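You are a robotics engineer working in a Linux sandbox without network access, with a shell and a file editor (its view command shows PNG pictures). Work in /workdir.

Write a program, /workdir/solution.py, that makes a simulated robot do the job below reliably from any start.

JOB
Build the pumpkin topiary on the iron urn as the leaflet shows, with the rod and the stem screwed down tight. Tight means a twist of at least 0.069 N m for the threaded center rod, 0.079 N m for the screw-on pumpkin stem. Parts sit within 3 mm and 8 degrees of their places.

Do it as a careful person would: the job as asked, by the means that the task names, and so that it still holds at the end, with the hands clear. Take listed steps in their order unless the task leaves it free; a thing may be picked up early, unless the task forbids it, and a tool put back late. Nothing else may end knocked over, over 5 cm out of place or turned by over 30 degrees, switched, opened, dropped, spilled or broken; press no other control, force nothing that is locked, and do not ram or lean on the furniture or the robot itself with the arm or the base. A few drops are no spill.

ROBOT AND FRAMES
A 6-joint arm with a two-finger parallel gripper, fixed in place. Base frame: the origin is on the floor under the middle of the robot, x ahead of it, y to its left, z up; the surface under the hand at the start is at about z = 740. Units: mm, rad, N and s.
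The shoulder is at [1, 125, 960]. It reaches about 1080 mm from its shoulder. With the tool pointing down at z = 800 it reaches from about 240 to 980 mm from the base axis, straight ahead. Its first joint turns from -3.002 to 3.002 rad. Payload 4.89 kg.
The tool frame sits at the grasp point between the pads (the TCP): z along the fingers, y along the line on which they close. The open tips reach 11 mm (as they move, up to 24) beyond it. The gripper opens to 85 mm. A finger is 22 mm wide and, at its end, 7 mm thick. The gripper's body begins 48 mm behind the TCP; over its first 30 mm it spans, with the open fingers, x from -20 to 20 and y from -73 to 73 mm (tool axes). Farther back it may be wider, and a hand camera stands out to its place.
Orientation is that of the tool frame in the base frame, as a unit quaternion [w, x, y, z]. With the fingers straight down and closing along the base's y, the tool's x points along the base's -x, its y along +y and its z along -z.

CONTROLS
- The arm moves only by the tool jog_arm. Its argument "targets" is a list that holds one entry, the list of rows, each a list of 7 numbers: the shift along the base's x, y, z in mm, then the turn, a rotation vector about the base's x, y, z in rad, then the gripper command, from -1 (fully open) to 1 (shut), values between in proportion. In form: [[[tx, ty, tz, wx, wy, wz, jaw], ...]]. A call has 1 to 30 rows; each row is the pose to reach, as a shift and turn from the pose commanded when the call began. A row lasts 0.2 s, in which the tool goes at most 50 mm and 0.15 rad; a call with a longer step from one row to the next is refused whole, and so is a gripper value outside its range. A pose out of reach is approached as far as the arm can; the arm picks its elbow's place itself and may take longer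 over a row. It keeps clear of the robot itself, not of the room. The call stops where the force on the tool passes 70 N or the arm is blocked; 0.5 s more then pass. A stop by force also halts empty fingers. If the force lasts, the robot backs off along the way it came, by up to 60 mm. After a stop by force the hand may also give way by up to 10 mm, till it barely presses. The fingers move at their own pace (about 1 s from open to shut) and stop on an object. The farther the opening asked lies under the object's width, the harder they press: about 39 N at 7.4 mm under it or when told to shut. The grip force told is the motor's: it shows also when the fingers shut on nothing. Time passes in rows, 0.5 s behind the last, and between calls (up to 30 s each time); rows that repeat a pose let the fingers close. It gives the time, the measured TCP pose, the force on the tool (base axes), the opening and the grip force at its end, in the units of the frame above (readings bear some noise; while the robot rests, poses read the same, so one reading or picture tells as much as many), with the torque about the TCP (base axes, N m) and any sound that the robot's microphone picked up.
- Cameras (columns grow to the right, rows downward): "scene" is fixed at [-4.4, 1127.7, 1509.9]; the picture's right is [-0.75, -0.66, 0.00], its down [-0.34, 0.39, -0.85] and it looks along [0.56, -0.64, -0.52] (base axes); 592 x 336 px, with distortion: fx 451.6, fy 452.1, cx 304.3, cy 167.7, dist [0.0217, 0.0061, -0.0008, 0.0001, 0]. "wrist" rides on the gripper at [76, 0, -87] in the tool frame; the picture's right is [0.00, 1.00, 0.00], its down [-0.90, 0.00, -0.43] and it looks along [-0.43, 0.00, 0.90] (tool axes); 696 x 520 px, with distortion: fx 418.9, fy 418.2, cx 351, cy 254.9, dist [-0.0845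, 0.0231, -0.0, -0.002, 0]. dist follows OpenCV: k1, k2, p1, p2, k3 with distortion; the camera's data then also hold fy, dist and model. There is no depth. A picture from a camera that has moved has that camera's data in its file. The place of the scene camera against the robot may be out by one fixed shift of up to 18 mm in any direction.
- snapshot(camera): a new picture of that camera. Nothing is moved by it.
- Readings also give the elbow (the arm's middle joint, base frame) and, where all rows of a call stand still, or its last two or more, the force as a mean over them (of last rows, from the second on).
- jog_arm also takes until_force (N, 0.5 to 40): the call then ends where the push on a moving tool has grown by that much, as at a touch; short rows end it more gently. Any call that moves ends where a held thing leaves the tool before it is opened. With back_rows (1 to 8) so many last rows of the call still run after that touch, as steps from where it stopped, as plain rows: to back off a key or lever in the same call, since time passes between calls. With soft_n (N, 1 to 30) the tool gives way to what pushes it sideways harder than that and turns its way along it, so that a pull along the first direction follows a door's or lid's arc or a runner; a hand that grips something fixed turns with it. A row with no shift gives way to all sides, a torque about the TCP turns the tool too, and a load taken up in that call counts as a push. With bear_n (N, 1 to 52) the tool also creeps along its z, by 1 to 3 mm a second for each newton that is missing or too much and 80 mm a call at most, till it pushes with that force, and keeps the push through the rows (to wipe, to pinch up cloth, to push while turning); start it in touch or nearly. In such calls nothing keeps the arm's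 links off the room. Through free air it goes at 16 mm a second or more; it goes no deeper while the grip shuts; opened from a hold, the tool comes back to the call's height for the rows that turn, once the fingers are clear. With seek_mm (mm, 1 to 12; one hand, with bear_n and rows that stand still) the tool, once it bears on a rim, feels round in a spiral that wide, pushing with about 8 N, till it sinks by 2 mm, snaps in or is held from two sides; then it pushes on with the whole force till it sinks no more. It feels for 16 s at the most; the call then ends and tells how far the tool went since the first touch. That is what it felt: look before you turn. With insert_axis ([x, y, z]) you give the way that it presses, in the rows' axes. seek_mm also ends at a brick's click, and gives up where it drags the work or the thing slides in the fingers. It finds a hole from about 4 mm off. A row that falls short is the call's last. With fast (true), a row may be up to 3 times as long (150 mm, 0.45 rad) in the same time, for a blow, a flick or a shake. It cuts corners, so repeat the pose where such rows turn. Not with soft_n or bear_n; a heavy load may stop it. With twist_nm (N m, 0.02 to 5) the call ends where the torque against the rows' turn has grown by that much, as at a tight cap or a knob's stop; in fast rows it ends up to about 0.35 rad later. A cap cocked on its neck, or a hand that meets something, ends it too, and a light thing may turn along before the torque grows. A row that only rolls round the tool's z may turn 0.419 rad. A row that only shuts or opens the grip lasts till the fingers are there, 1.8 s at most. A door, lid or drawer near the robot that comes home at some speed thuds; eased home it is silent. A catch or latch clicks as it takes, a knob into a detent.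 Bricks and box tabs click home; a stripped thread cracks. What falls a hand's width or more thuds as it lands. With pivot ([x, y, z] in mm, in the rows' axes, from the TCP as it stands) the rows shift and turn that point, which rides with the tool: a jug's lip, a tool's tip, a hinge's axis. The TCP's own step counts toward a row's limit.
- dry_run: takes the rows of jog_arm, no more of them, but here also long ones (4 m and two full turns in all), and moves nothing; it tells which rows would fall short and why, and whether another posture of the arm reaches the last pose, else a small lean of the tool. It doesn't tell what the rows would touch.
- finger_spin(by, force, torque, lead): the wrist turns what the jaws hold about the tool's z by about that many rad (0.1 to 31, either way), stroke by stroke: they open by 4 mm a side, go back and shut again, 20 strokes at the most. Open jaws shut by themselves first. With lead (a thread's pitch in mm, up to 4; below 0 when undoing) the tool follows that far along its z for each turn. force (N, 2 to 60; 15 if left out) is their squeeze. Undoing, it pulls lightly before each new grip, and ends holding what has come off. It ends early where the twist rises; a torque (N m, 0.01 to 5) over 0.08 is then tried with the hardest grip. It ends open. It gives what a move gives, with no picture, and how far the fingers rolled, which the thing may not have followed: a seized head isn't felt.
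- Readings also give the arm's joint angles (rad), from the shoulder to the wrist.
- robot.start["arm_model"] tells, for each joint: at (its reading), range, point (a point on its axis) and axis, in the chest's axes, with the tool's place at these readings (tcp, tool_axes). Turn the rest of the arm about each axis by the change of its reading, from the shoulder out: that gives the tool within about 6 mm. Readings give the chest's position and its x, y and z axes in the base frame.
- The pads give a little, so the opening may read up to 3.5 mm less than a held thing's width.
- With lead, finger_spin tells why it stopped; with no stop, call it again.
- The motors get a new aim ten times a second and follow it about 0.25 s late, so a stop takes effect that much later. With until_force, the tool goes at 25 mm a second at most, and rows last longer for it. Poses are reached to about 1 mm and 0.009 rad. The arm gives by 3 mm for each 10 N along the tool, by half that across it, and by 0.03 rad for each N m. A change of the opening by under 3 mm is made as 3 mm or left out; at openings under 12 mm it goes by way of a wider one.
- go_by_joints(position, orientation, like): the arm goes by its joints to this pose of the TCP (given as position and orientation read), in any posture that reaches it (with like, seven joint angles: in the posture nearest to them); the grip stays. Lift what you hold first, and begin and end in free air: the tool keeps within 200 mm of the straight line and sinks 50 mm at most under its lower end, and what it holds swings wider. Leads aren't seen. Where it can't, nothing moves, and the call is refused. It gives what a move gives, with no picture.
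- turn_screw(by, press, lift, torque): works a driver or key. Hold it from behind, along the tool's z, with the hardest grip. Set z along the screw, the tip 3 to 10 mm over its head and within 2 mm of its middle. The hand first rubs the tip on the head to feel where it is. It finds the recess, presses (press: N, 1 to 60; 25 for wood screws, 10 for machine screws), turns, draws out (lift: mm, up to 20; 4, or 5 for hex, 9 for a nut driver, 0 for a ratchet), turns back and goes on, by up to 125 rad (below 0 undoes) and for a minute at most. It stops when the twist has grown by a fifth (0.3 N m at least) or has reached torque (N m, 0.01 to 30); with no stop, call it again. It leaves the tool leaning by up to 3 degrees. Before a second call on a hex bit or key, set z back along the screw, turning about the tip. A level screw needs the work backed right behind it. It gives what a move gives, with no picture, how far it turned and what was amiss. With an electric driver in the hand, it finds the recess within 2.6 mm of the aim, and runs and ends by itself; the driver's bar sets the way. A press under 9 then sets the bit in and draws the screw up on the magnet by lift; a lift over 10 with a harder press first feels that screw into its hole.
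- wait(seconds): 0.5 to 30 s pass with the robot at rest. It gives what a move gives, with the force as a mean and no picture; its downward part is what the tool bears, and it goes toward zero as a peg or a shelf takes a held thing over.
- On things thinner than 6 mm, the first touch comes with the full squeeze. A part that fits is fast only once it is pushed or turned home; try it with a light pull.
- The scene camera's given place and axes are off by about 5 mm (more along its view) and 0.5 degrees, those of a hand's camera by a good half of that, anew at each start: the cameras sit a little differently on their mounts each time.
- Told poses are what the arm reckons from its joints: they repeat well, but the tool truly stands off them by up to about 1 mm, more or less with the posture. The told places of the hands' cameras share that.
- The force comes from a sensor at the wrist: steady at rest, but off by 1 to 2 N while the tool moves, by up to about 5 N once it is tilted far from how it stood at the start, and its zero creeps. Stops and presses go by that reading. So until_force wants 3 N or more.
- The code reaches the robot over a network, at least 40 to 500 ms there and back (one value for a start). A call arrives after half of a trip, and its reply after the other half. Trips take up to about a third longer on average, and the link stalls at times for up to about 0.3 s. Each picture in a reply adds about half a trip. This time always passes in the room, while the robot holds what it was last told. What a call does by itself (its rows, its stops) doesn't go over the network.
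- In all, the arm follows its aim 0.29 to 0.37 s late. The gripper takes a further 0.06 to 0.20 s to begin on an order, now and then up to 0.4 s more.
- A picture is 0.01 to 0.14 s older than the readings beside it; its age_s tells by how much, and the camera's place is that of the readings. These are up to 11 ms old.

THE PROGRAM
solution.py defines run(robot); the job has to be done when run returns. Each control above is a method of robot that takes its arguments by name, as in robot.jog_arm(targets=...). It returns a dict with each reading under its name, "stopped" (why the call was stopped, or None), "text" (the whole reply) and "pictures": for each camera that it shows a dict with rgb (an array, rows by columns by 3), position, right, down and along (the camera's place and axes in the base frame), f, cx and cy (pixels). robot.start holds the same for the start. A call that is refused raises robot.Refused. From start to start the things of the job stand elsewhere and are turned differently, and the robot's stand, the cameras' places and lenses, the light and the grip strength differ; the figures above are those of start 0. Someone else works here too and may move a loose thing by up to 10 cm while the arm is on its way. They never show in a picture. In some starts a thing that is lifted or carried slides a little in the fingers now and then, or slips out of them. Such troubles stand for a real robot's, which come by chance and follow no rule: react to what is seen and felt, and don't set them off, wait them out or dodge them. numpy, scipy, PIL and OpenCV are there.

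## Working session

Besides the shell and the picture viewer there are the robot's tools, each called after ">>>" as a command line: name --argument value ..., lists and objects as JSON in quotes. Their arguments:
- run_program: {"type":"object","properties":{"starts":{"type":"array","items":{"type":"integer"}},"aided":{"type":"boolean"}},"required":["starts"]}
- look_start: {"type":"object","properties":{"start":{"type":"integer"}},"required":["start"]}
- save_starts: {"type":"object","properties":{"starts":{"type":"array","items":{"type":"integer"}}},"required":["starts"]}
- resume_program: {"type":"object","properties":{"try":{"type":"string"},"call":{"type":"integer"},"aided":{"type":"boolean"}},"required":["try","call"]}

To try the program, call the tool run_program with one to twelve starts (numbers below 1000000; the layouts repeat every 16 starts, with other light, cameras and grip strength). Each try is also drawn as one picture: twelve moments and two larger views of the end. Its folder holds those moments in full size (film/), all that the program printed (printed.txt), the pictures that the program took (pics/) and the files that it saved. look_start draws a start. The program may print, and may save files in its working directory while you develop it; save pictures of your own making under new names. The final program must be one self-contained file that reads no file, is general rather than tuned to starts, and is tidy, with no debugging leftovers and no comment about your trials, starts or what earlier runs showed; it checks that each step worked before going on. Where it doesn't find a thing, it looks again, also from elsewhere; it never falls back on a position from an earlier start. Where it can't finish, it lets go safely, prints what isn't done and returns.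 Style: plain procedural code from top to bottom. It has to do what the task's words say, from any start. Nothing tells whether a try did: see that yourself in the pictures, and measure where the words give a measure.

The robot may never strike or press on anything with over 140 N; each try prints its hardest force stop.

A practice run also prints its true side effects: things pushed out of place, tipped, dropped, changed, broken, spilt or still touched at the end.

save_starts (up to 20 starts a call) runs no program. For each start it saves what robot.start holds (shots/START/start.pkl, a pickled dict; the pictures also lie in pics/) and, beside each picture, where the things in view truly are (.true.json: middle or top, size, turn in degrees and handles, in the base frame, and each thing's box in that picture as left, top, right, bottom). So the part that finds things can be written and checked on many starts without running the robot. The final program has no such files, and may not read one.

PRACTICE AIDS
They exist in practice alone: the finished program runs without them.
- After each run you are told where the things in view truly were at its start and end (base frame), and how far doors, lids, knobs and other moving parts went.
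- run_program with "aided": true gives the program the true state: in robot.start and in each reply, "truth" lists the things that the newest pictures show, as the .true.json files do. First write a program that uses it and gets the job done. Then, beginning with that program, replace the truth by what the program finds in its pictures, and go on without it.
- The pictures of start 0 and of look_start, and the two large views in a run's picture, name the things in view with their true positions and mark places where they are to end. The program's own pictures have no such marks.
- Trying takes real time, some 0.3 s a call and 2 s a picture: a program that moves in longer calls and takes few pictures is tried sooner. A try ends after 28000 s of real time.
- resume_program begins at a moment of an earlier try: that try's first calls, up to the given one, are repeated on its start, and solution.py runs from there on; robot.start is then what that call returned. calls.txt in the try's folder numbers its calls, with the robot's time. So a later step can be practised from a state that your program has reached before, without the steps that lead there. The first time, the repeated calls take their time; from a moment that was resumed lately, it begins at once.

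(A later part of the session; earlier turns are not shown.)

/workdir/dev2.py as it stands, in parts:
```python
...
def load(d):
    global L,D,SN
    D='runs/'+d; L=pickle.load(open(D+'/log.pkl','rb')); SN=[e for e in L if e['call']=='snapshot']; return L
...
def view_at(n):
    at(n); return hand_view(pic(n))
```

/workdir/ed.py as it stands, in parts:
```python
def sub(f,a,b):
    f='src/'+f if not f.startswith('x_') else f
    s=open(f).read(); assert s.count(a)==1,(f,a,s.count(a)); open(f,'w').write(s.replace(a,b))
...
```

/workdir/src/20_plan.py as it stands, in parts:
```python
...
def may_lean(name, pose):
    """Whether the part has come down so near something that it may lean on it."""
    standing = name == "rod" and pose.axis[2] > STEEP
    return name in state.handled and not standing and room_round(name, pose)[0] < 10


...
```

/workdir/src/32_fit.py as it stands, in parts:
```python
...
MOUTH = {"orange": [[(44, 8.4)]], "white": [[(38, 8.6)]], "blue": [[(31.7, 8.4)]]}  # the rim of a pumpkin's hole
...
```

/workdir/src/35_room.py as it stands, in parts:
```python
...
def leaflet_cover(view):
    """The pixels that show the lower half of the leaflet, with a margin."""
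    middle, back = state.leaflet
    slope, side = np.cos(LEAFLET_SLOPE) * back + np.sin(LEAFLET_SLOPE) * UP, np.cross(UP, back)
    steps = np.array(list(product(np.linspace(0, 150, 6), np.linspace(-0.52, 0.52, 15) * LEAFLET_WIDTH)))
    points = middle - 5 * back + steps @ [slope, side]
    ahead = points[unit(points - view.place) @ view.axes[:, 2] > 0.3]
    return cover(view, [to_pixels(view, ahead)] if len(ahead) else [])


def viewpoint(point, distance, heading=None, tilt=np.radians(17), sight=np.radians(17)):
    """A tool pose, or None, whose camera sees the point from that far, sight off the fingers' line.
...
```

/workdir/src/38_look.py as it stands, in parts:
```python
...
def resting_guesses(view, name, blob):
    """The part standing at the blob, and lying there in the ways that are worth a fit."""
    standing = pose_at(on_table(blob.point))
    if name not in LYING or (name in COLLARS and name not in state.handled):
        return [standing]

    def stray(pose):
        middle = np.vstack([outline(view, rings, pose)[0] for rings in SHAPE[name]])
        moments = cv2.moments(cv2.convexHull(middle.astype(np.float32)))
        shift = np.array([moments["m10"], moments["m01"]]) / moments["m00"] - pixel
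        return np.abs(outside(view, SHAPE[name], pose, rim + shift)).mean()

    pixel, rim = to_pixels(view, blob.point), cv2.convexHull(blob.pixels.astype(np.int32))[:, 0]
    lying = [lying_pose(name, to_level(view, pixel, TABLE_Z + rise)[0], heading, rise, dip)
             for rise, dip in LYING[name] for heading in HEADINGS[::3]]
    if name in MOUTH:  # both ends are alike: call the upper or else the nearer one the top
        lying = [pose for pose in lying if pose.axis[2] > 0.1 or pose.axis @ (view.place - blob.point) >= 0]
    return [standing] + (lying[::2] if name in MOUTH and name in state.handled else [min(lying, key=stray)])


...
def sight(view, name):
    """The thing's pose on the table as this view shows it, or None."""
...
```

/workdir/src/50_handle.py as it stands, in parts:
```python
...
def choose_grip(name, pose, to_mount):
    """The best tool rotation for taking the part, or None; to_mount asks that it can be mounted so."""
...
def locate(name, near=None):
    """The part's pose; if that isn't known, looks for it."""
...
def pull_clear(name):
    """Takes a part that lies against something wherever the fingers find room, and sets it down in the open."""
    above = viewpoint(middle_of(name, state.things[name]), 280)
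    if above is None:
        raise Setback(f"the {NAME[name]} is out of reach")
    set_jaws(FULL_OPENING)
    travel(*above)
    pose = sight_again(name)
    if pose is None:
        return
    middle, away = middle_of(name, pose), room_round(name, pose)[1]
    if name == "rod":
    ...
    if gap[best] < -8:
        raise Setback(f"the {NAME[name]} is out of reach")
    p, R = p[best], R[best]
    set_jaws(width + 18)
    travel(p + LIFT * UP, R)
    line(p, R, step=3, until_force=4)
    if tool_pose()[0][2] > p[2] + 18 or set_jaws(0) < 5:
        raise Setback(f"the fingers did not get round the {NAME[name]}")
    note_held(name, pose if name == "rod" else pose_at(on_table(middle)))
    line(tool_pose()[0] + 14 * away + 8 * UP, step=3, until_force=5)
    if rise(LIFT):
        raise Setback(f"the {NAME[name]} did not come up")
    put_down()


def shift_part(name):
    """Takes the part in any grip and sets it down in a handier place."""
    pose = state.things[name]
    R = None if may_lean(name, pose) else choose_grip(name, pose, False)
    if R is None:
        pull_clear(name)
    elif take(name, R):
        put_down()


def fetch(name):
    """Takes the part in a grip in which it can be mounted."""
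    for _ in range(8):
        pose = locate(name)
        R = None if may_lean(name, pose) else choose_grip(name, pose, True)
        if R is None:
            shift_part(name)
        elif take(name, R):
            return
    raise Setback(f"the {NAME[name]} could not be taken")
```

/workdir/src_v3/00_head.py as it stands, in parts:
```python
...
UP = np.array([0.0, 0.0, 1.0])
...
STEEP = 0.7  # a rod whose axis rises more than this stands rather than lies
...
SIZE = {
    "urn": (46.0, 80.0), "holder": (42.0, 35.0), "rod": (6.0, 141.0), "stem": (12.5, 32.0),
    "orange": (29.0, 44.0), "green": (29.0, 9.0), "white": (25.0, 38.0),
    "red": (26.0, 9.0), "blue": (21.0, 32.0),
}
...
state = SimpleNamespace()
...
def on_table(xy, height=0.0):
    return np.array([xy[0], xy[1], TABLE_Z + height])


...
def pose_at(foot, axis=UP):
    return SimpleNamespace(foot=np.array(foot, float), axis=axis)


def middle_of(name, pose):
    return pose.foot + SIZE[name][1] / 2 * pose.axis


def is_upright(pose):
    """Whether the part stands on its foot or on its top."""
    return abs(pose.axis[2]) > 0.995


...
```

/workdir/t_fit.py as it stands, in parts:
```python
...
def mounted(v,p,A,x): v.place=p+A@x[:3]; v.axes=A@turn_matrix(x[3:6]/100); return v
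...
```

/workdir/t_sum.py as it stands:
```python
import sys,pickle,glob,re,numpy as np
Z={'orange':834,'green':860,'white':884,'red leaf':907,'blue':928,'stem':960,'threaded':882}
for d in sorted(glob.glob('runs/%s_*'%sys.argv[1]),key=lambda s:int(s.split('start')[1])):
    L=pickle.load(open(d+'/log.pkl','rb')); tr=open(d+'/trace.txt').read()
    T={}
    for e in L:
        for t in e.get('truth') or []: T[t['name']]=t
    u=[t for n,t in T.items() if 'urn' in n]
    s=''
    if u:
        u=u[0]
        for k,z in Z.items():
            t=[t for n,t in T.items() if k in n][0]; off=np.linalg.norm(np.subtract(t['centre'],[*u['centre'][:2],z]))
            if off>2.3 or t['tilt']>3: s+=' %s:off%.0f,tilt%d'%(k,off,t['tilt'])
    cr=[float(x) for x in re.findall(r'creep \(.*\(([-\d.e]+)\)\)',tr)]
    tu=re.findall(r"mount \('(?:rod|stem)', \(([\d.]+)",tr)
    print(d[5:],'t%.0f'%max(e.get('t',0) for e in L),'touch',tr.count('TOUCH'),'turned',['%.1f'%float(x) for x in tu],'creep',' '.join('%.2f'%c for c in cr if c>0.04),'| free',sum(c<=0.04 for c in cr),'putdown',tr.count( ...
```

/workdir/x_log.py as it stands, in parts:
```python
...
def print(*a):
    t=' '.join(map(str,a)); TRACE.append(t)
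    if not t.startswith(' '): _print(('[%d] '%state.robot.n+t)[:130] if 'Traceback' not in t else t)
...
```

```bash
cd /workdir && cat > /tmp/e.py <<'E'
from ed import *
sub('35_room.py','middle - 5 * back + steps','middle - 9 * back + steps')
sub('38_look.py','''    return [standing] + (lying[::2] if name in MOUTH and name in state.handled else [min(lying, key=stray)])
''','''    if name == "stem" and name in state.handled:
        return [standing, pose_at(on_table(blob.point, SIZE[name][1]), -UP), min(lying, key=stray)]
    return [standing] + (lying[::2] if name in state.handled and name in MOUTH else [min(lying, key=stray)])
''')
sub('50_handle.py','''    above = viewpoint(middle_of(name, state.things[name]), 280)
''','''    above = viewpoint(middle_of(name, state.things[name]), 280, *state.random.uniform([0, 0.1], [2 * np.pi, 0.5]))
''')
sub('50_handle.py','''pose if name == "rod" else pose_at(on_table(middle)))''','''pose if name == "rod" or is_upright(pose) else pose_at(on_table(middle)))''')
sub('50_handle.py','''    R = None if may_lean(name, pose) else choose_grip(name, pose, False)
''','''    on_its_head = name == "stem" and pose.axis[2] < -STEEP
    R = None if on_its_head or may_lean(name, pose) else choose_grip(name, pose, False)
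''')
sub('50_handle.py','''    """Takes the part in a grip in which it can be mounted."""
    for _ in range(8):
        pose = locate(name)
        R = None if may_lean(name, pose) else choose_grip(name, pose, True)
''','''    """Takes the part in a grip in which it can be mounted, from another place if need be."""
    for count in range(9):
        pose = locate(name)
        R = None if count == 6 or may_lean(name, pose) else choose_grip(name, pose, True)
''')
E
PYTHONPATH=. python3 /tmp/e.py; cat > /tmp/a.py <<'E'
exec(open('dev2.py').read())
for d,name,ns in (('036_start72','white',(233,236,243,246,253,268)),('036_start80','stem',(471,474,477)),('036_start77','stem',(450,453,462,471,433))):
    load(d)
    for n in ns:
        if L[n-1]['call']!='snapshot': continue
        v=view_at(n); t=[t for t in L[n-1]['truth'] if name in t['name']]
        if d=='036_start72': state.leaflet=(state.leaflet[0]-5*state.leaflet[1],state.leaflet[1])
        p=sight(v,name); print(d,n,t[0]['tilt'],p and (middle_of(name,p)-t[0]['centre'],p.axis,round(p.match,2),round(p.seen,2)))
E
python3 /tmp/a.py; ./mk.sh
```

```text
036_start72 233 90 (array([-0.94, -0.42,  0.  ]), array([ 0.19, -0.98,  0.  ]), np.float64(1.0), np.float64(0.43))
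036_start72 236 90 (array([-1.13, -0.45,  0.  ]), array([ 0.17, -0.99,  0.  ]), np.float64(1.0), np.float64(0.66))
036_start72 243 90 (array([-4.69, -2.63,  1.  ]), array([ 0.87, -0.  ,  0.49]), np.float64(0.95), np.float64(0.54))
036_start72 246 90 (array([-0.92,  0.19,  0.  ]), array([-0.17,  0.99,  0.  ]), np.float64(1.0), np.float64(0.66))
036_start72 253 90 (array([-0.82,  0.19,  0.  ]), array([-0.19,  0.98,  0.  ]), np.float64(1.0), np.float64(0.66))
036_start72 268 90 (array([-0.83, -0.06,  0.  ]), array([-0.18,  0.98,  0.  ]), np.float64(1.0), np.float64(0.66))
036_start80 471 98 (array([0.68, 0.26, 0.1 ]), array([ 0.51,  0.85, -0.14]), np.float64(1.0), np.float64(1.0))
036_start80 474 98 (array([-0.19, -0.98,  0.1 ]), array([ 0.52,  0.85, -0.14]), np.float64(1.0), np.float64(1.0))
036_start80 477 98 (array([ 0.82, -0.02,  0.1 ]), array([ 0.51,  0.85, -0.14]), np.float64(1.0), np.float64(1.0))
036_start77 450 180 (array([-1.05,  1.37,  0.  ]), array([0., 0., 1.]), np.float64(1.0), np.float64(1.0))
036_start77 453 180 (array([-0.97, -0.06,  0.  ]), array([ 0.,  0., -1.]), np.float64(1.0), np.float64(1.0))
036_start77 462 180 (array([-0.75, -0.37,  0.  ]), array([ 0.,  0., -1.]), np.float64(1.0), np.float64(1.0))
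036_start77 471 180 (array([-0.87, -0.22,  0.  ]), array([ 0.,  0., -1.]), np.float64(1.0), np.float64(1.0))
036_start77 433 98 (array([-1.5,  0.8,  0.1]), array([ 0.74, -0.66, -0.14]), np.float64(0.97), np.float64(1.0))
```

>>> run_program --starts '[63,62,48,82,83,84,85,86,87,88,89,92]' --aided true

```text
start 63: the program ran to its end; ended at 830 s after 336 calls; force stops 0; side effects: none; picture: runs/038_start63/film.png
truly, at the start (base frame, mm): cast iron urn middle [760.0, 383.0, 780.0], turned 101.0 degrees; large orange stacking pumpkin middle [670.0, 661.0, 762.0], turned 110.0 degrees; green leaf collar middle [786.0, 131.0, 744.0], turned 143.0 degrees; medium white stacking pumpkin middle [650.0, 288.0, 759.0], turned -19.0 degrees; red leaf collar middle [548.0, 459.0, 744.0], turned 128.0 degrees; small blue stacking pumpkin middle [735.0, 524.0, 756.0], turned 100.0 degrees; threaded center rod middle [761.0, 250.0, 815.0], turned -121.0 degrees; screw-on pumpkin stem middle [653.0, 214.0, 750.0], turned -93.0 degrees
truly, at the end (base frame, mm): cast iron urn middle [759.0, 384.0, 780.0], turned 100.0 degrees; large orange stacking pumpkin middle [758.0, 384.0, 834.0], turned 97.0 degrees; green leaf collar middle [759.0, 383.0, 860.0], turned 173.0 degrees; medium white stacking pumpkin middle [758.0, 384.0, 884.0], turned 11.0 degrees; red leaf collar middle [759.0, 384.0, 907.0], turned 136.0 degrees; small blue stacking pumpkin middle [759.0, 383.0, 928.0], turned 72.0 degrees; screw-on pumpkin stem middle [759.0, 384.0, 960.0], turned -110.0 degrees; topiary leaflet middle [981.0, 386.0, 873.0], turned -88.0 degrees; rod holder middle [761.0, 250.0, 757.0], turned -121.0 degrees

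start 62: the program ran to its end; ended at 714 s after 314 calls; force stops 0; side effects: none; picture: runs/038_start62/film.png
truly, at the start (base frame, mm): cast iron urn middle [660.0, 498.0, 780.0], turned 26.0 degrees; large orange stacking pumpkin middle [634.0, 627.0, 762.0], turned -145.0 degrees; green leaf collar middle [583.0, 271.0, 744.0], turned 88.0 degrees; medium white stacking pumpkin middle [663.0, 381.0, 759.0], turned 46.0 degrees; red leaf collar middle [787.0, 576.0, 744.0], turned 80.0 degrees; small blue stacking pumpkin middle [681.0, 306.0, 756.0], turned -172.0 degrees; threaded center rod middle [786.0, 274.0, 815.0], turned -123.0 degrees; screw-on pumpkin stem middle [579.0, 360.0, 750.0], turned -124.0 degrees
truly, at the end (base frame, mm): cast iron urn middle [658.0, 498.0, 780.0], turned 24.0 degrees; large orange stacking pumpkin middle [658.0, 498.0, 834.0], turned -151.0 degrees; green leaf collar middle [658.0, 499.0, 860.0], turned 143.0 degrees; medium white stacking pumpkin middle [658.0, 498.0, 884.0], turned 35.0 degrees; red leaf collar middle [658.0, 498.0, 907.0], turned 114.0 degrees; small blue stacking pumpkin middle [658.0, 499.0, 928.0], turned -138.0 degrees; screw-on pumpkin stem middle [658.0, 498.0, 960.0], turned 135.0 degrees

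start 48: the program ran to its end; ended at 742 s after 307 calls; force stops 0; side effects: none; picture: runs/038_start48/film.png
truly, at the start (base frame, mm): cast iron urn middle [655.0, 389.0, 780.0], turned 179.0 degrees; large orange stacking pumpkin middle [715.0, 553.0, 762.0], turned -163.0 degrees; green leaf collar middle [711.0, 74.0, 744.0], turned -53.0 degrees; medium white stacking pumpkin middle [854.0, 77.0, 759.0], turned 33.0 degrees; red leaf collar middle [816.0, 498.0, 744.0], turned -83.0 degrees; small blue stacking pumpkin middle [687.0, 664.0, 756.0], turned -15.0 degrees; threaded center rod middle [739.0, 191.0, 815.0], turned -96.0 degrees; screw-on pumpkin stem middle [563.0, 254.0, 750.0], turned -100.0 degrees; rod holder middle [739.0, 191.0, 757.0], turned -96.0 degrees
truly, at the end (base frame, mm): cast iron urn middle [655.0, 389.0, 780.0], turned 179.0 degrees; large orange stacking pumpkin middle [655.0, 388.0, 834.0], turned -148.0 degrees; green leaf collar middle [655.0, 389.0, 860.0], turned -48.0 degrees; medium white stacking pumpkin middle [655.0, 389.0, 884.0], turned -62.0 degrees; red leaf collar middle [655.0, 389.0, 907.0], turned -38.0 degrees; small blue stacking pumpkin middle [655.0, 389.0, 928.0], turned -96.0 degrees; screw-on pumpkin stem middle [655.0, 389.0, 960.0], turned -95.0 degrees; rod holder middle [739.0, 191.0, 757.0], turned -96.0 degrees
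[152] setback: the white pumpkin is not between the pads

start 82: the program ran to its end; ended at 831 s after 392 calls; force stops 0; side effects: none; picture: runs/038_start82/film.png
truly, at the start (base frame, mm): cast iron urn middle [719.0, -323.0, 780.0], turned 177.0 degrees; large orange stacking pumpkin middle [922.0, -162.0, 762.0], turned 139.0 degrees; green leaf collar middle [494.0, -523.0, 744.0], turned 52.0 degrees; medium white stacking pumpkin middle [668.0, -624.0, 759.0], turned 42.0 degrees; red leaf collar middle [575.0, -260.0, 744.0], turned -127.0 degrees; small blue stacking pumpkin middle [658.0, -185.0, 756.0], turned -99.0 degrees; threaded center rod middle [673.0, -466.0, 815.0], turned -136.0 degrees; screw-on pumpkin stem middle [509.0, -400.0, 750.0], turned 0.0 degrees; rod holder middle [673.0, -466.0, 757.0], turned -136.0 degrees
truly, at the end (base frame, mm): cast iron urn middle [722.0, -255.0, 780.0], turned 176.0 degrees; large orange stacking pumpkin middle [723.0, -255.0, 834.0], turned 127.0 degrees; green leaf collar middle [722.0, -255.0, 860.0], turned 111.0 degrees; medium white stacking pumpkin middle [723.0, -255.0, 884.0], turned 25.0 degrees; red leaf collar middle [723.0, -255.0, 907.0], turned -163.0 degrees; small blue stacking pumpkin middle [723.0, -255.0, 928.0], turned -105.0 degrees; screw-on pumpkin stem middle [722.0, -255.0, 960.0], turned -145.0 degrees; rod holder middle [673.0, -467.0, 757.0], turned -136.0 degrees; topiary leaflet middle [975.0, -451.0, 873.0], turned -130.0 degrees
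[42] setback: the hand camera's views don't agree

start 83: the program ran to its end; ended at 851 s after 374 calls; force stops 0; side effects: none; picture: runs/038_start83/film.png
truly, at the start (base frame, mm): cast iron urn middle [511.0, 432.0, 780.0], turned -122.0 degrees; large orange stacking pumpkin middle [622.0, 570.0, 762.0], turned -142.0 degrees; green leaf collar middle [637.0, 172.0, 744.0], turned 16.0 degrees; medium white stacking pumpkin middle [548.0, 270.0, 759.0], turned -80.0 degrees; red leaf collar middle [833.0, 620.0, 744.0], turned 35.0 degrees; small blue stacking pumpkin middle [673.0, 387.0, 756.0], turned -108.0 degrees; threaded center rod middle [689.0, 266.0, 815.0], turned -97.0 degrees; screw-on pumpkin stem middle [531.0, 165.0, 750.0], turned -61.0 degrees; rod holder middle [689.0, 266.0, 757.0], turned -97.0 degrees; topiary leaflet middle [925.0, 275.0, 873.0], turned -97.0 degrees
truly, at the end (base frame, mm): cast iron urn middle [510.0, 432.0, 780.0], turned -122.0 degrees; large orange stacking pumpkin middle [511.0, 431.0, 834.0], turned -115.0 degrees; green leaf collar middle [511.0, 432.0, 860.0], turned 25.0 degrees; medium white stacking pumpkin middle [510.0, 432.0, 884.0], turned -90.0 degrees; red leaf collar middle [510.0, 431.0, 907.0], turned -86.0 degrees; small blue stacking pumpkin middle [510.0, 431.0, 928.0], turned -135.0 degrees; screw-on pumpkin stem middle [510.0, 432.0, 960.0], turned -60.0 degrees
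[32] setback: stopped on the way (stopped in row 6: the held thing left the tool; the commanded pose is now the measured one)

start 84: the program ran to its end; ended at 778 s after 341 calls; force stops 0; side effects: none; picture: runs/038_start84/film.png
truly, at the start (base frame, mm): cast iron urn middle [524.0, 262.0, 780.0], turned -111.0 degrees; large orange stacking pumpkin middle [633.0, 563.0, 762.0], turned 40.0 degrees; green leaf collar middle [674.0, -2.0, 744.0], turned 133.0 degrees; medium white stacking pumpkin middle [757.0, 286.0, 759.0], turned -68.0 degrees; red leaf collar middle [675.0, 316.0, 744.0], turned 108.0 degrees; small blue stacking pumpkin middle [611.0, 464.0, 756.0], turned -52.0 degrees; threaded center rod middle [752.0, 132.0, 815.0], turned -110.0 degrees; screw-on pumpkin stem middle [605.0, 111.0, 750.0], turned 89.0 degrees
truly, at the end (base frame, mm): cast iron urn middle [524.0, 263.0, 780.0], turned -112.0 degrees; large orange stacking pumpkin middle [524.0, 263.0, 834.0], turned -30.0 degrees; green leaf collar middle [524.0, 263.0, 860.0], turned 117.0 degrees; medium white stacking pumpkin middle [523.0, 263.0, 884.0], turned 6.0 degrees; red leaf collar middle [524.0, 262.0, 907.0], turned 161.0 degrees; small blue stacking pumpkin middle [524.0, 263.0, 928.0], turned 1.0 degrees; screw-on pumpkin stem middle [524.0, 263.0, 960.0], turned -102.0 degrees

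start 85: the program ran to its end; ended at 733 s after 310 calls; force stops 0; side effects: none; picture: runs/038_start85/film.png
truly, at the start (base frame, mm): cast iron urn middle [823.0, 343.0, 780.0], turned 171.0 degrees; large orange stacking pumpkin middle [714.0, 529.0, 762.0], turned -99.0 degrees; green leaf collar middle [701.0, 362.0, 744.0], turned -170.0 degrees; medium white stacking pumpkin middle [711.0, 65.0, 759.0], turned -41.0 degrees; red leaf collar middle [638.0, 199.0, 744.0], turned -96.0 degrees; small blue stacking pumpkin middle [728.0, 270.0, 756.0], turned -98.0 degrees; threaded center rod middle [868.0, 174.0, 815.0], turned -91.0 degrees; screw-on pumpkin stem middle [942.0, 240.0, 750.0], turned -77.0 degrees; rod holder middle [868.0, 174.0, 757.0], turned -91.0 degrees
truly, at the end (base frame, mm): cast iron urn middle [822.0, 344.0, 780.0], turned 168.0 degrees; large orange stacking pumpkin middle [822.0, 344.0, 834.0], turned -114.0 degrees; green leaf collar middle [822.0, 344.0, 860.0], turned -149.0 degrees; medium white stacking pumpkin middle [823.0, 345.0, 884.0], turned 30.0 degrees; red leaf collar middle [823.0, 344.0, 907.0], turned -27.0 degrees; small blue stacking pumpkin middle [822.0, 344.0, 928.0], turned -86.0 degrees; screw-on pumpkin stem middle [822.0, 344.0, 960.0], turned -153.0 degrees; topiary leaflet middle [1085.0, 335.0, 873.0], turned -91.0 degrees; rod holder middle [868.0, 174.0, 757.0], turned -91.0 degrees

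start 86: the program ran to its end; ended at 741 s after 334 calls; force stops 0; side effects: none; picture: runs/038_start86/film.png
truly, at the start (base frame, mm): cast iron urn middle [731.0, 350.0, 780.0], turned -70.0 degrees; large orange stacking pumpkin middle [838.0, 493.0, 762.0], turned -175.0 degrees; green leaf collar middle [802.0, -8.0, 744.0], turned 21.0 degrees; medium white stacking pumpkin middle [617.0, 219.0, 759.0], turned 131.0 degrees; red leaf collar middle [743.0, 499.0, 744.0], turned -34.0 degrees; small blue stacking pumpkin middle [653.0, 472.0, 756.0], turned 163.0 degrees; threaded center rod middle [713.0, 92.0, 815.0], turned -111.0 degrees; screw-on pumpkin stem middle [853.0, 320.0, 750.0], turned 21.0 degrees
truly, at the end (base frame, mm): cast iron urn middle [729.0, 351.0, 780.0], turned -74.0 degrees; large orange stacking pumpkin middle [729.0, 350.0, 834.0], turned -159.0 degrees; green leaf collar middle [730.0, 350.0, 860.0], turned 51.0 degrees; medium white stacking pumpkin middle [729.0, 350.0, 884.0], turned 98.0 degrees; red leaf collar middle [730.0, 350.0, 907.0], turned -67.0 degrees; small blue stacking pumpkin middle [730.0, 350.0, 928.0], turned 145.0 degrees; screw-on pumpkin stem middle [730.0, 350.0, 960.0], turned -77.0 degrees; topiary leaflet middle [995.0, 268.0, 873.0], turned -90.0 degrees

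start 87: the program ran to its end; ended at 755 s after 324 calls; force stops 0; side effects: none; picture: runs/038_start87/film.png
truly, at the start (base frame, mm): cast iron urn middle [647.0, 196.0, 780.0], turned -159.0 degrees; large orange stacking pumpkin middle [811.0, 337.0, 762.0], turned -76.0 degrees; green leaf collar middle [640.0, 379.0, 744.0], turned 10.0 degrees; medium white stacking pumpkin middle [819.0, 573.0, 759.0], turned -123.0 degrees; red leaf collar middle [866.0, 433.0, 744.0], turned -138.0 degrees; small blue stacking pumpkin middle [710.0, 596.0, 756.0], turned 115.0 degrees; threaded center rod middle [803.0, 190.0, 815.0], turned -83.0 degrees; screw-on pumpkin stem middle [897.0, 349.0, 750.0], turned 22.0 degrees
truly, at the end (base frame, mm): cast iron urn middle [646.0, 197.0, 780.0], turned -160.0 degrees; large orange stacking pumpkin middle [647.0, 198.0, 834.0], turned -136.0 degrees; green leaf collar middle [647.0, 198.0, 860.0], turned -36.0 degrees; medium white stacking pumpkin middle [647.0, 198.0, 884.0], turned 103.0 degrees; red leaf collar middle [647.0, 198.0, 907.0], turned -46.0 degrees; small blue stacking pumpkin middle [647.0, 198.0, 928.0], turned -172.0 degrees; screw-on pumpkin stem middle [646.0, 197.0, 960.0], turned -2.0 degrees; rod holder middle [803.0, 190.0, 757.0], turned -83.0 degrees

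start 88: the program ran to its end; ended at 763 s after 322 calls; force stops 0; side effects: none; picture: runs/038_start88/film.png
truly, at the start (base frame, mm): cast iron urn middle [541.0, 303.0, 780.0], turned -65.0 degrees; large orange stacking pumpkin middle [857.0, 665.0, 762.0], turned 163.0 degrees; green leaf collar middle [491.0, 181.0, 744.0], turned 110.0 degrees; medium white stacking pumpkin middle [706.0, 130.0, 759.0], turned -18.0 degrees; red leaf collar middle [748.0, 607.0, 744.0], turned 128.0 degrees; small blue stacking pumpkin middle [566.0, 428.0, 756.0], turned 65.0 degrees; threaded center rod middle [800.0, 388.0, 815.0], turned -101.0 degrees; screw-on pumpkin stem middle [800.0, 238.0, 750.0], turned 94.0 degrees
truly, at the end (base frame, mm): cast iron urn middle [541.0, 303.0, 780.0], turned -65.0 degrees; large orange stacking pumpkin middle [542.0, 303.0, 834.0], turned -67.0 degrees; green leaf collar middle [542.0, 303.0, 860.0], turned 91.0 degrees; medium white stacking pumpkin middle [542.0, 303.0, 884.0], turned 20.0 degrees; red leaf collar middle [541.0, 303.0, 907.0], turned -128.0 degrees; small blue stacking pumpkin middle [541.0, 303.0, 928.0], turned 94.0 degrees; screw-on pumpkin stem middle [541.0, 303.0, 960.0], turned -95.0 degrees

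start 89: the program ran to its end; ended at 957 s after 448 calls; force stops 0; side effects: none; picture: runs/038_start89/film.png
truly, at the start (base frame, mm): cast iron urn middle [755.0, 549.0, 780.0], turned 85.0 degrees; large orange stacking pumpkin middle [866.0, 630.0, 762.0], turned 122.0 degrees; green leaf collar middle [734.0, 342.0, 744.0], turned -99.0 degrees; medium white stacking pumpkin middle [906.0, 399.0, 759.0], turned -149.0 degrees; red leaf collar middle [615.0, 614.0, 744.0], turned -62.0 degrees; small blue stacking pumpkin middle [561.0, 469.0, 756.0], turned 22.0 degrees; threaded center rod middle [869.0, 283.0, 815.0], turned -65.0 degrees; screw-on pumpkin stem middle [618.0, 348.0, 750.0], turned -154.0 degrees
truly, at the end (base frame, mm): cast iron urn middle [758.0, 546.0, 780.0], turned 75.0 degrees; large orange stacking pumpkin middle [757.0, 547.0, 834.0], turned 130.0 degrees; green leaf collar middle [757.0, 547.0, 860.0], turned -120.0 degrees; medium white stacking pumpkin middle [757.0, 547.0, 884.0], turned -141.0 degrees; red leaf collar middle [758.0, 547.0, 907.0], turned -54.0 degrees; small blue stacking pumpkin middle [757.0, 546.0, 928.0], turned 65.0 degrees; screw-on pumpkin stem middle [757.0, 546.0, 960.0], turned 118.0 degrees; topiary leaflet middle [1069.0, 387.0, 873.0], turned -90.0 degrees; rod holder middle [869.0, 283.0, 757.0], turned -65.0 degrees

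start 92: the program ran to its end; ended at 736 s after 313 calls; force stops 0; side effects: none; picture: runs/038_start92/film.png
truly, at the start (base frame, mm): cast iron urn middle [404.0, -724.0, 780.0], turned -73.0 degrees; large orange stacking pumpkin middle [697.0, -721.0, 762.0], turned 175.0 degrees; green leaf collar middle [294.0, -498.0, 744.0], turned 95.0 degrees; medium white stacking pumpkin middle [86.0, -828.0, 759.0], turned -103.0 degrees; red leaf collar middle [502.0, -601.0, 744.0], turned -44.0 degrees; small blue stacking pumpkin middle [531.0, -813.0, 756.0], turned 150.0 degrees; threaded center rod middle [214.0, -758.0, 815.0], turned -151.0 degrees; screw-on pumpkin stem middle [387.0, -606.0, 750.0], turned 165.0 degrees
truly, at the end (base frame, mm): cast iron urn middle [404.0, -724.0, 780.0], turned -73.0 degrees; large orange stacking pumpkin middle [405.0, -724.0, 834.0], turned 150.0 degrees; green leaf collar middle [404.0, -725.0, 860.0], turned 145.0 degrees; medium white stacking pumpkin middle [404.0, -725.0, 884.0], turned -78.0 degrees; red leaf collar middle [403.0, -725.0, 907.0], turned -59.0 degrees; small blue stacking pumpkin middle [404.0, -725.0, 928.0], turned 108.0 degrees; screw-on pumpkin stem middle [404.0, -724.0, 960.0], turned 79.0 degrees; rod holder middle [214.0, -758.0, 757.0], turned -151.0 degrees; topiary leaflet middle [527.0, -1003.0, 873.0], turned -175.0 degrees
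```

```bash
cd /workdir && python3 t_sum.py 038 && cat mk.sh && wc -l src/*.py
```

```text
038_start48 t742 touch 11 turned ['37.6', '38.3'] creep 0.12 0.13 | free 0 putdown 0 
038_start62 t714 touch 17 turned ['38.0', '38.4'] creep 0.12 0.13 | free 0 putdown 0 
038_start63 t830 touch 11 turned ['37.9', '38.7'] creep 0.12 0.13 | free 0 putdown 0 
038_start82 t830 touch 15 turned ['38.0', '38.0'] creep 0.12 0.13 | free 0 putdown 0 
038_start83 t851 touch 16 turned ['37.8', '38.2'] creep 0.12 0.11 0.13 | free 0 putdown 0 
038_start84 t778 touch 13 turned ['37.8', '38.5'] creep 0.14 0.13 | free 2 putdown 0 
038_start85 t733 touch 17 turned ['37.7', '38.4'] creep 0.12 0.13 | free 0 putdown 0 
038_start86 t741 touch 19 turned ['37.9', '38.1'] creep 0.12 0.13 | free 0 putdown 1 
038_start87 t755 touch 16 turned ['37.9', '38.3'] creep 0.13 0.13 | free 0 putdown 1 
038_start88 t763 touch 11 turned ['38.0', '38.5'] creep 0.12 0.13 | free 0 putdown 0 
038_start89 t957 touch 25 turned ['37.8', '38.8'] creep 0.13 0.10 0.14 | free 5 putdown 1 
038_start92 t736 touch 14 turned ['37.9', '38.0'] creep 0.12 0.13 | free 0 putdown 1 
#!/bin/bash
cd /workdir; cat src/*.py > solution.py; [ "$1" = final ] || cat x_log.py >> solution.py; python3 -m pyflakes solution.py 2>/dev/null | head; python3 -c "import solution"
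  108 src/00_head.py
   88 src/10_arm.py
  238 src/20_plan.py
  122 src/30_see.py
  158 src/32_fit.py
   80 src/35_room.py
  295 src/38_look.py
  110 src/39_rod.py
  322 src/50_handle.py
  288 src/60_build.py
 1809 total
```

```bash
cd /workdir && ls runs | tail -20 && cat runs/038_start89/printed.txt | head -120
```

```text
037_start76
037_start82
037_start83
037_start84
037_start85
037_start86
037_start87
037_start88
038_start48
038_start62
038_start63
038_start82
038_start83
038_start84
038_start85
038_start86
038_start87
038_start88
038_start89
038_start92
```

```bash
cd /workdir && cat src/00_head.py src/10_arm.py src/20_plan.py
```

```text
"""Builds the pumpkin topiary: rod, three pumpkins with two leaf collars between them, stem.

Units are mm, rad, N and N m. A part's pose is its foot (the middle of its underside) and
its axis (from the foot to the top). A tool pose is a position p and a rotation matrix R.
"""
from itertools import combinations, product
from types import SimpleNamespace

import cv2
import numpy as np
from scipy.ndimage import gaussian_filter1d, map_coordinates
from scipy.optimize import least_squares
from scipy.sparse.csgraph import dijkstra
from scipy.spatial import ConvexHull
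from scipy.spatial.transform import Rotation

UP = np.array([0.0, 0.0, 1.0])
HEADINGS = np.radians(np.arange(0, 360, 5))
TABLE_Z = 740.0
STEEP = 0.7  # a rod whose axis rises more than this stands rather than lies
CAMERA_MOUNT = np.array([76.0, 0.0, -87.0])  # the hand camera's place in the tool frame

# Radius and height of each thing.
SIZE = {
    "urn": (46.0, 80.0), "holder": (42.0, 35.0), "rod": (6.0, 141.0), "stem": (12.5, 32.0),
    "orange": (29.0, 44.0), "green": (29.0, 9.0), "white": (25.0, 38.0),
    "red": (26.0, 9.0), "blue": (21.0, 32.0),
}
NAME = {
    "urn": "iron urn", "holder": "rod holder", "rod": "center rod", "stem": "stem",
    "orange": "orange pumpkin", "green": "green collar", "white": "white pumpkin",
    "red": "red collar", "blue": "blue pumpkin",
}
STACK = ("orange", "green", "white", "red", "blue")  # the leaflet's steps 3 to 7
COLLARS = ("green", "red")
PARTS = ("rod", *STACK, "stem")  # in the leaflet's order
# How high over the urn's foot each part's foot ends.
SEAT_HEIGHT = {"rod": 72.0, "orange": 72.0, "green": 116.0, "white": 125.0, "red": 163.0, "blue": 172.0, "stem": 204.0}

# What the program has found out and last commanded.
state = SimpleNamespace()


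class Setback(Exception):
    """A step did not go as planned; it may be tried again."""


# ---------------------------------------------------------------- geometry

def unit(v):
    return v / np.linalg.norm(v, axis=-1, keepdims=True)


def level(angle):
    """The horizontal unit vector(s) with this heading."""
    angle = np.asarray(angle, float)
    return np.stack([np.cos(angle), np.sin(angle), np.zeros_like(angle)], -1)


def dot(a, b):
    return (a * b).sum(-1)


def turn_matrix(vector):
    return Rotation.from_rotvec(vector).as_matrix()


def turn_vector(matrix):
    return Rotation.from_matrix(matrix).as_rotvec()


def lean(heading, tilt):
    """Tool rotation(s) with level jaws and the camera's side toward heading.

    The fingers point tilt off straight down, toward heading: a positive tilt puts the
    camera above the hand.
    """
    heading, tilt = np.broadcast_arrays(np.asarray(heading, float), np.asarray(tilt, float))
    ahead, c, s = level(heading), np.cos(tilt)[..., None], np.sin(tilt)[..., None]
    x, z = c * ahead + s * UP, s * ahead - c * UP
    return np.stack([x, np.cross(z, x), z], -1)


def on_table(xy, height=0.0):
    return np.array([xy[0], xy[1], TABLE_Z + height])


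def heading_of(v):
    return np.arctan2(v[..., 1], v[..., 0])


def pose_at(foot, axis=UP):
    return SimpleNamespace(foot=np.array(foot, float), axis=axis)


def middle_of(name, pose):
    return pose.foot + SIZE[name][1] / 2 * pose.axis


def is_upright(pose):
    """Whether the part stands on its foot or on its top."""
    return abs(pose.axis[2]) > 0.995


def turned_over(name, pose):
    return pose_at(pose.foot + SIZE[name][1] * pose.axis, -pose.axis)


# ---------------------------------------------------------------- the arm and the hand

JOINT_LOW = np.array([-2.9, -1.2, 0.16, 0.2, 0.45, -2.92])
JOINT_HIGH = np.array([2.9, 1.85, 2.75, 4.2, 2.6, 2.92])
FULL_OPENING = 85.2
PAD_HALF_WIDTH = 11.0


def read_arm(start):
    """The first axis' place and the link lengths, from the robot's own description."""
    model = start["arm_model"]
    point, axis = np.array(model["point"]), np.array(model["axis"])
    upper, fore = (np.linalg.norm(np.cross(point[b] - point[a], axis[1])) for a, b in ((1, 3), (3, 4)))
    return SimpleNamespace(
        base=point[0] + np.round(start["chest position"]), upper=upper, fore=fore,
        side=(point[5] - point[0]) @ axis[1], link=(point[5] - point[6]) @ axis[5],
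        hand=(np.array(model["tcp"]) - point[5]) @ axis[6])


def forward(q):
    """For joint angles q: the tool pose, the elbow, the forearm's end and the wrist's corner."""
    arm = state.arm
    swing, shoulder, elbow, pitch, yaw, roll = (q[..., i, None] for i in range(6))
    ahead = level(swing[..., 0])
    left = np.cross(UP, ahead)
    bend = shoulder + elbow
    at_elbow = arm.base + arm.upper * (np.sin(shoulder) * ahead + np.cos(shoulder) * UP)
    fore_end = at_elbow + arm.fore * (np.sin(bend) * ahead + np.cos(bend) * UP)
    link = np.cos(bend - pitch) * ahead - np.sin(bend - pitch) * UP
    corner = fore_end + arm.side * left
    z = np.cos(yaw) * left + np.sin(yaw) * np.cross(left, link)
    x = -np.cos(roll) * link - np.sin(roll) * np.cross(z, link)
    p = corner + arm.link * link + arm.hand * z
    return p, np.stack([x, np.cross(z, x), z], -1), at_elbow, fore_end, corner


def inverse(p, R):
    """Elbow-up joint angles for tool pose(s), and how far each is from a joint's limit."""
    arm = state.arm
    z = R[..., 2]
    wrist = p - arm.hand * z - arm.base
    radius = np.maximum(np.hypot(wrist[..., 0], wrist[..., 1]), arm.side)
    swing = np.arctan2(wrist[..., 1], wrist[..., 0]) - np.arcsin(arm.side / radius)
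    ahead = level(swing)
    left = np.cross(UP, ahead)
    link = unit(np.cross(z, left) + 1e-9)
    fore_end = wrist - arm.link * link
    out, up = dot(fore_end, ahead), fore_end[..., 2]
    cosine = (out ** 2 + up ** 2 - arm.upper ** 2 - arm.fore ** 2) / (2 * arm.upper * arm.fore)
    elbow = np.arccos(np.clip(cosine, -1, 1))
    shoulder = np.arctan2(out, up) - np.arctan2(arm.fore * np.sin(elbow), arm.upper + arm.fore * np.cos(elbow))
    pitch = shoulder + elbow + np.arctan2(link[..., 2], dot(link, ahead))
    yaw = np.arccos(np.clip(dot(z, left), -1, 1))
    roll = np.arctan2(-dot(R[..., 0], np.cross(z, link)), -dot(R[..., 0], link))
    q = np.stack(np.broadcast_arrays(swing, shoulder, elbow, pitch, yaw, roll), -1)
    return q, np.minimum(q - JOINT_LOW, JOINT_HIGH - q).min(-1)


def tip_reach(opening):
    """How far the fingertips reach beyond the TCP; they swing on links 57 mm long."""
    return np.sqrt(57.15 ** 2 - (opening / 2 - 5.8) ** 2) - 32.8


def hand_balls(opening):
    """The hand as balls (x, y, z, radius) in the tool frame."""
    tip, half = tip_reach(opening), opening / 2
    balls = [(0, 0, z, 40) for z in range(-135, -280, -28)]
    balls += [(0, y, -70, 22) for y in (-20, 0, 20)] + [(0, 0, -112, 40)]
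    balls += [(-41, y, z, 16) for y in (-7, 7) for z in (-90, -103)]
    balls += [(81, 0, -98, 21), (55, 0, -111, 10)]
    for side in (-1, 1):
        balls += [(x, side * (half + 4), tip - back, 4.5) for x in (-7, 7) for back in (4, 15, 26)]
        balls += [(0, side * (half + 12), tip - 42, 17), (0, side * (half * 0.6 + 31), -50, 19),
                  (0, side * (half * 0.4 + 37), -72, 19)]
    return np.array(balls, float)


def part_balls(name, foot, axis):
    """A part as balls."""
    radius, height = SIZE[name]
    if height > 2 * radius:
        steps = np.linspace(radius, height - radius, 1 + int(height / radius / 1.5))
        return np.array([[*(foot + s * axis), radius] for s in steps])
    across = unit(np.cross(axis, np.eye(3)[np.argmin(np.abs(axis))]))
    rim = turn_matrix(np.outer(np.arange(12) * np.pi / 6, axis)) @ across * (radius - height / 2)
    return np.column_stack([foot + axis * height / 2 + rim, np.full(12, height / 2)])


# ---------------------------------------------------------------- keeping clear

LEAFLET_WIDTH, LEAFLET_HEIGHT, LEAFLET_DEPTH = 420.0, 268.0, 200.0
LEAFLET_SLOPE = np.radians(64)


def posts(name):
    """The room that a thing takes up, as upright cylinders (x, y, radius, top)."""
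    thing = state.things[name]
    radius, height = SIZE[name]
    x, y, z = thing.foot
    if name == "urn":
        return [(x, y, radius, z + height - 4), (x, y, 56, z + 14)]
    if is_upright(thing):
        return [(x, y, radius + (2 if name == "rod" else 0), z + height)]
    return [(bx, by, r, bz + r) for bx, by, bz, r in part_balls(name, thing.foot, thing.axis)]


def room_round(name, pose):
    """The gap between a part and the thing nearest to it, and the way from that thing to the part."""
    balls = part_balls(name, pose.foot, pose.axis)
    others = np.array([post for other in state.things if other != name for post in posts(other)])
    gaps = np.linalg.norm(balls[:, None, :2] - others[:, :2], axis=-1) - balls[:, 3:] - others[:, 2]
    paper_gap = (leaflet_gap(balls[:, :3]) - balls[:, 3]).min()
    if paper_gap < gaps.min():
        return paper_gap, -state.leaflet[1]
    nearest = others[np.argmin(gaps.min(0))]
    return gaps.min(), unit((middle_of(name, pose) - nearest[:3]) * [1, 1, 0])


def may_lean(name, pose):
    """Whether the part has come down so near something that it may lean on it."""
    standing = name == "rod" and pose.axis[2] > STEEP
    return name in state.handled and not standing and room_round(name, pose)[0] < 10


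def body_balls(q, hand):
    """Middles and radii of the balls that stand for hand, wrist and forearm."""
    p, R, at_elbow, fore_end, corner = forward(q)
    wrist = p - state.arm.hand * R[..., 2]
    links = [corner + s * (wrist - corner) for s in (-0.2, 0.2, 0.6)]
    links += [fore_end + s * (corner - fore_end) for s in (-0.15, 0.15, 0.45, 0.75)]
    links += [fore_end + s * (at_elbow - fore_end) for s in (0.1, 0.2, 0.3, 0.42, 0.55, 0.7)]
    middles = np.concatenate([p[:, None] + hand[:, :3] @ R.transpose(0, 2, 1), np.stack(links, 1)], 1)
    return middles, np.concatenate([hand[:, 3], np.full(len(links), 46.0)])


def leaflet_gap(points):
    """The distance of points from the leaflet, a wedge on the table."""
    if state.leaflet is None:
        return np.where(np.hypot(points[..., 0], points[..., 1]) > 500, points[..., 2] - TABLE_Z - LEAFLET_HEIGHT, 999)
    middle, back = state.leaflet
    offset = points - middle
    depth, height = offset @ back, offset[..., 2]
    beside = np.abs(offset @ np.cross(UP, back)) - LEAFLET_WIDTH / 2
    face = np.max([height * np.cos(LEAFLET_SLOPE) - depth * np.sin(LEAFLET_SLOPE), -depth,
                   height - LEAFLET_HEIGHT, depth - LEAFLET_DEPTH], 0)
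    return np.hypot(np.maximum(face, 0), np.maximum(beside, 0)) + np.minimum(np.maximum(face, beside), 0)


def clearance(q, hand, skip=()):
    """For each row of joint angles, the least gap between the robot and the room.

    The things named in skip may come near the hand, though not near the arm.
    """
    middles, radii = body_balls(np.atleast_2d(q), hand)
    gaps = middles[..., 2] - TABLE_Z - radii
    if skip:  # to grip, the fingertips go down to the table
        gaps[:, :len(hand)] += np.where(hand[:, 2] > -30, 60, 0)
    gaps = np.minimum(gaps, leaflet_gap(middles) - radii - 4)
    inside = -(middles[..., :2] @ state.room[:, :2].T + state.room[:, 2]).max(-1)
    gaps = np.minimum(gaps, inside - radii - 10)
    for name in state.things:
        first = len(hand) if name in skip else 0
        for x, y, radius, top in posts(name):
            out = np.hypot(middles[:, first:, 0] - x, middles[:, first:, 1] - y) - radius
            over = middles[:, first:, 2] - top
            gap = np.hypot(np.maximum(out, 0), np.maximum(over, 0)) + np.minimum(np.maximum(out, over), 0)
            gaps[:, first:] = np.minimum(gaps[:, first:], gap - radii[first:])
    return gaps.min(1)


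def present_hand():
    """The balls of the hand as it is now, with what it holds."""
    balls = hand_balls(state.reply["opening"])
    if state.held:
        balls = np.vstack([balls, part_balls(state.held.name, state.held.foot, state.held.axis)])
    return balls


def travel_cost(a, b):
    return np.linalg.norm((b - a) * [700, 600, 400, 250, 250, 100], axis=-1)


def between(a, b, step=18.0):
    return np.linspace(a, b, 2 + int(travel_cost(a, b) / step))


def way_points(q):
    """Joint angles of poses above this one, also drawn in toward the robot and less tilted."""
    p, R = forward(q)[:2]
    inward = -unit((p - state.arm.base) * [1, 1, 0])
    upright = turn_matrix(np.cross(R[:, 2], -UP)) @ R
    places = np.array([p + rise * UP + pull * inward for rise in (0, 50, 120, 200, 280, 360) for pull in (0, 60, 160, 320)])
    found = [inverse(places, np.broadcast_to(turned, (len(places), 3, 3))) for turned in (R, upright)]
    return np.vstack([angles[slack > 0] for angles, slack in found])


def find_route(start, goal):
    """The shortest chain of way points from start to goal that keeps clear.

    Near its ends the way may be as tight as they are. If there is none, more way points are
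    drawn at random and less room will do.
    """
    hand = present_hand()
    ends = np.array([start, goal])
    end_gaps = clearance(ends, hand)

    def is_clear(a, b):
        path = between(a, b)
        needed = end_gaps - 1.5 + 0.15 * travel_cost(path[:, None], ends)
        return (clearance(path, hand) >= np.minimum(needed.min(1), margin)).all()

    nodes = np.vstack([way_points(start), way_points(goal)])
    for margin in (25, 15, 4):
        usable = np.vstack([ends, nodes[clearance(nodes, hand) > margin]])
        cost = travel_cost(usable[:, None], usable) + 20
        for _ in range(500):
            before = dijkstra(cost, indices=0, return_predecessors=True)[1]
            if before[1] < 0:
                break
            route = [1]
            while route[0]:
                route.insert(0, before[route[0]])
            blocked = next((step for step in zip(route, route[1:]) if not is_clear(*usable[list(step)])), None)
            if blocked is None:
                return usable[route]
            cost[blocked] = cost[blocked[::-1]] = np.inf
        drawn = np.repeat(ends, 40, 0) + state.random.normal(0, [0.15, 0.2, 0.3, 0.4, 0.4, 0.6], (80, 6))
        nodes = np.vstack([nodes, np.clip(drawn, JOINT_LOW, JOINT_HIGH)])
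    raise Setback("no clear way for the arm")


def rate_poses(points, R, hand, skip=()):
    """For tool rotations R, each to be taken through the poses points[0], points[1] ...:
    the least clearance (far below zero if out of reach) and a cost of the posture."""
    q, slack = inverse(np.asarray(points), np.broadcast_to(R, (len(points), *R.shape)))
    slack = slack.min(0)
    gap = np.full(len(R), -999.0)
    reached = slack > 0
    if reached.any():
        gap[reached] = np.min([clearance(stage[reached], hand, skip) for stage in q], 0)
    cost = 60 * np.maximum(0.2 - slack, 0) + 0.004 * travel_cost(joints(), q[-1])
    return gap, cost


# ---------------------------------------------------------------- moving

CARRYING_PACE = 0.6  # of the empty hand's


def joints():
    return np.array(state.reply["joint angles"])[[0, 1, 3, 4, 5, 6]]


def tool_pose():
    w, x, y, z = state.reply["orientation"]
    return np.array(state.reply["position"], float), Rotation.from_quat([x, y, z, w]).as_matrix()


def held_pose(in_hand=None):
    """The pose of the held part in the base frame."""
    in_hand = in_hand or state.held
    p, R = tool_pose()
    return pose_at(p + R @ in_hand.foot, R @ in_hand.axis)


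def send(rows, **options):
    """One call of jog_arm; rows are (shift, turn) from the commanded pose."""
    targets = [[*map(float, shift), *map(float, turn), float(state.jaw)] for shift, turn in rows]
    state.reply = state.robot.jog_arm(targets=[targets], **options)
    return state.reply["stopped"]


def follow(poses, **options):
    """Goes through the tool poses, one a row, and tells why it stopped early, if it did."""
    p, R = tool_pose()
    while poses:
        count = min(len(poses), 16)
        rows = [(to - p, turn_vector(to_R @ R.T)) for to, to_R in poses[:count]]
        p, R = poses[count - 1]
        poses = poses[count:]
        stopped = send(rows if poses else rows + rows[-1:], **options)
        if stopped:
            return stopped
        if np.linalg.norm(tool_pose()[0] - p) > 8:
            return "the arm fell short"
    return None


def line(goal, goal_R=None, step=30.0, **options):
    """Moves the tool in a straight line."""
    p, R = tool_pose()
    turn = np.zeros(3) if goal_R is None else turn_vector(goal_R @ R.T)
    count = 1 + int(max(np.linalg.norm(goal - p) / step, np.linalg.norm(turn) / 0.12))
    return follow([(p + s * (goal - p), turn_matrix(s * turn) @ R) for s in np.arange(1, count + 1) / count], **options)


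def poses_along(a, b):
    """Tool poses, one a row, on the straight way between two sets of joint angles."""
    path = between(a, b, 5.0)
    p, R = forward(path)[:2]
    steps = np.maximum(np.linalg.norm(np.diff(p, axis=0), axis=1) / 42,
                       Rotation.from_matrix(R[1:] @ R[:-1].transpose(0, 2, 1)).magnitude() / 0.13)
    done = np.concatenate([[0], np.cumsum(steps)]) / (CARRYING_PACE if state.held else 1)
    marks = np.linspace(0, done[-1], 2 + int(done[-1]))[1:]
    return list(zip(*forward(np.column_stack([np.interp(marks, done, angles) for angles in path.T]))[:2]))


def travel(goal, goal_R):
    """Moves the tool to a pose by a clear route, halting at its corners."""
    q, slack = inverse(goal, goal_R)
    if slack < -0.03:
        raise Setback("the pose is out of reach")
    route = find_route(joints(), q)
    legs = [poses_along(a, b) for a, b in zip(route, route[1:])]
    stopped = follow([pose for leg in legs for pose in leg + leg[-1:]][:-2] + [(goal, goal_R)])
    if stopped:
        raise Setback(f"stopped on the way ({stopped})")


def set_jaws(opening):
    """Drives the jaws toward an opening (0 grips with full force) and gives the opening reached."""
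    state.jaw = float(np.clip(1 - 2 * opening / FULL_OPENING, -1, 1))
    send([(np.zeros(3), np.zeros(3))] * 2)
    return state.reply["opening"]
```

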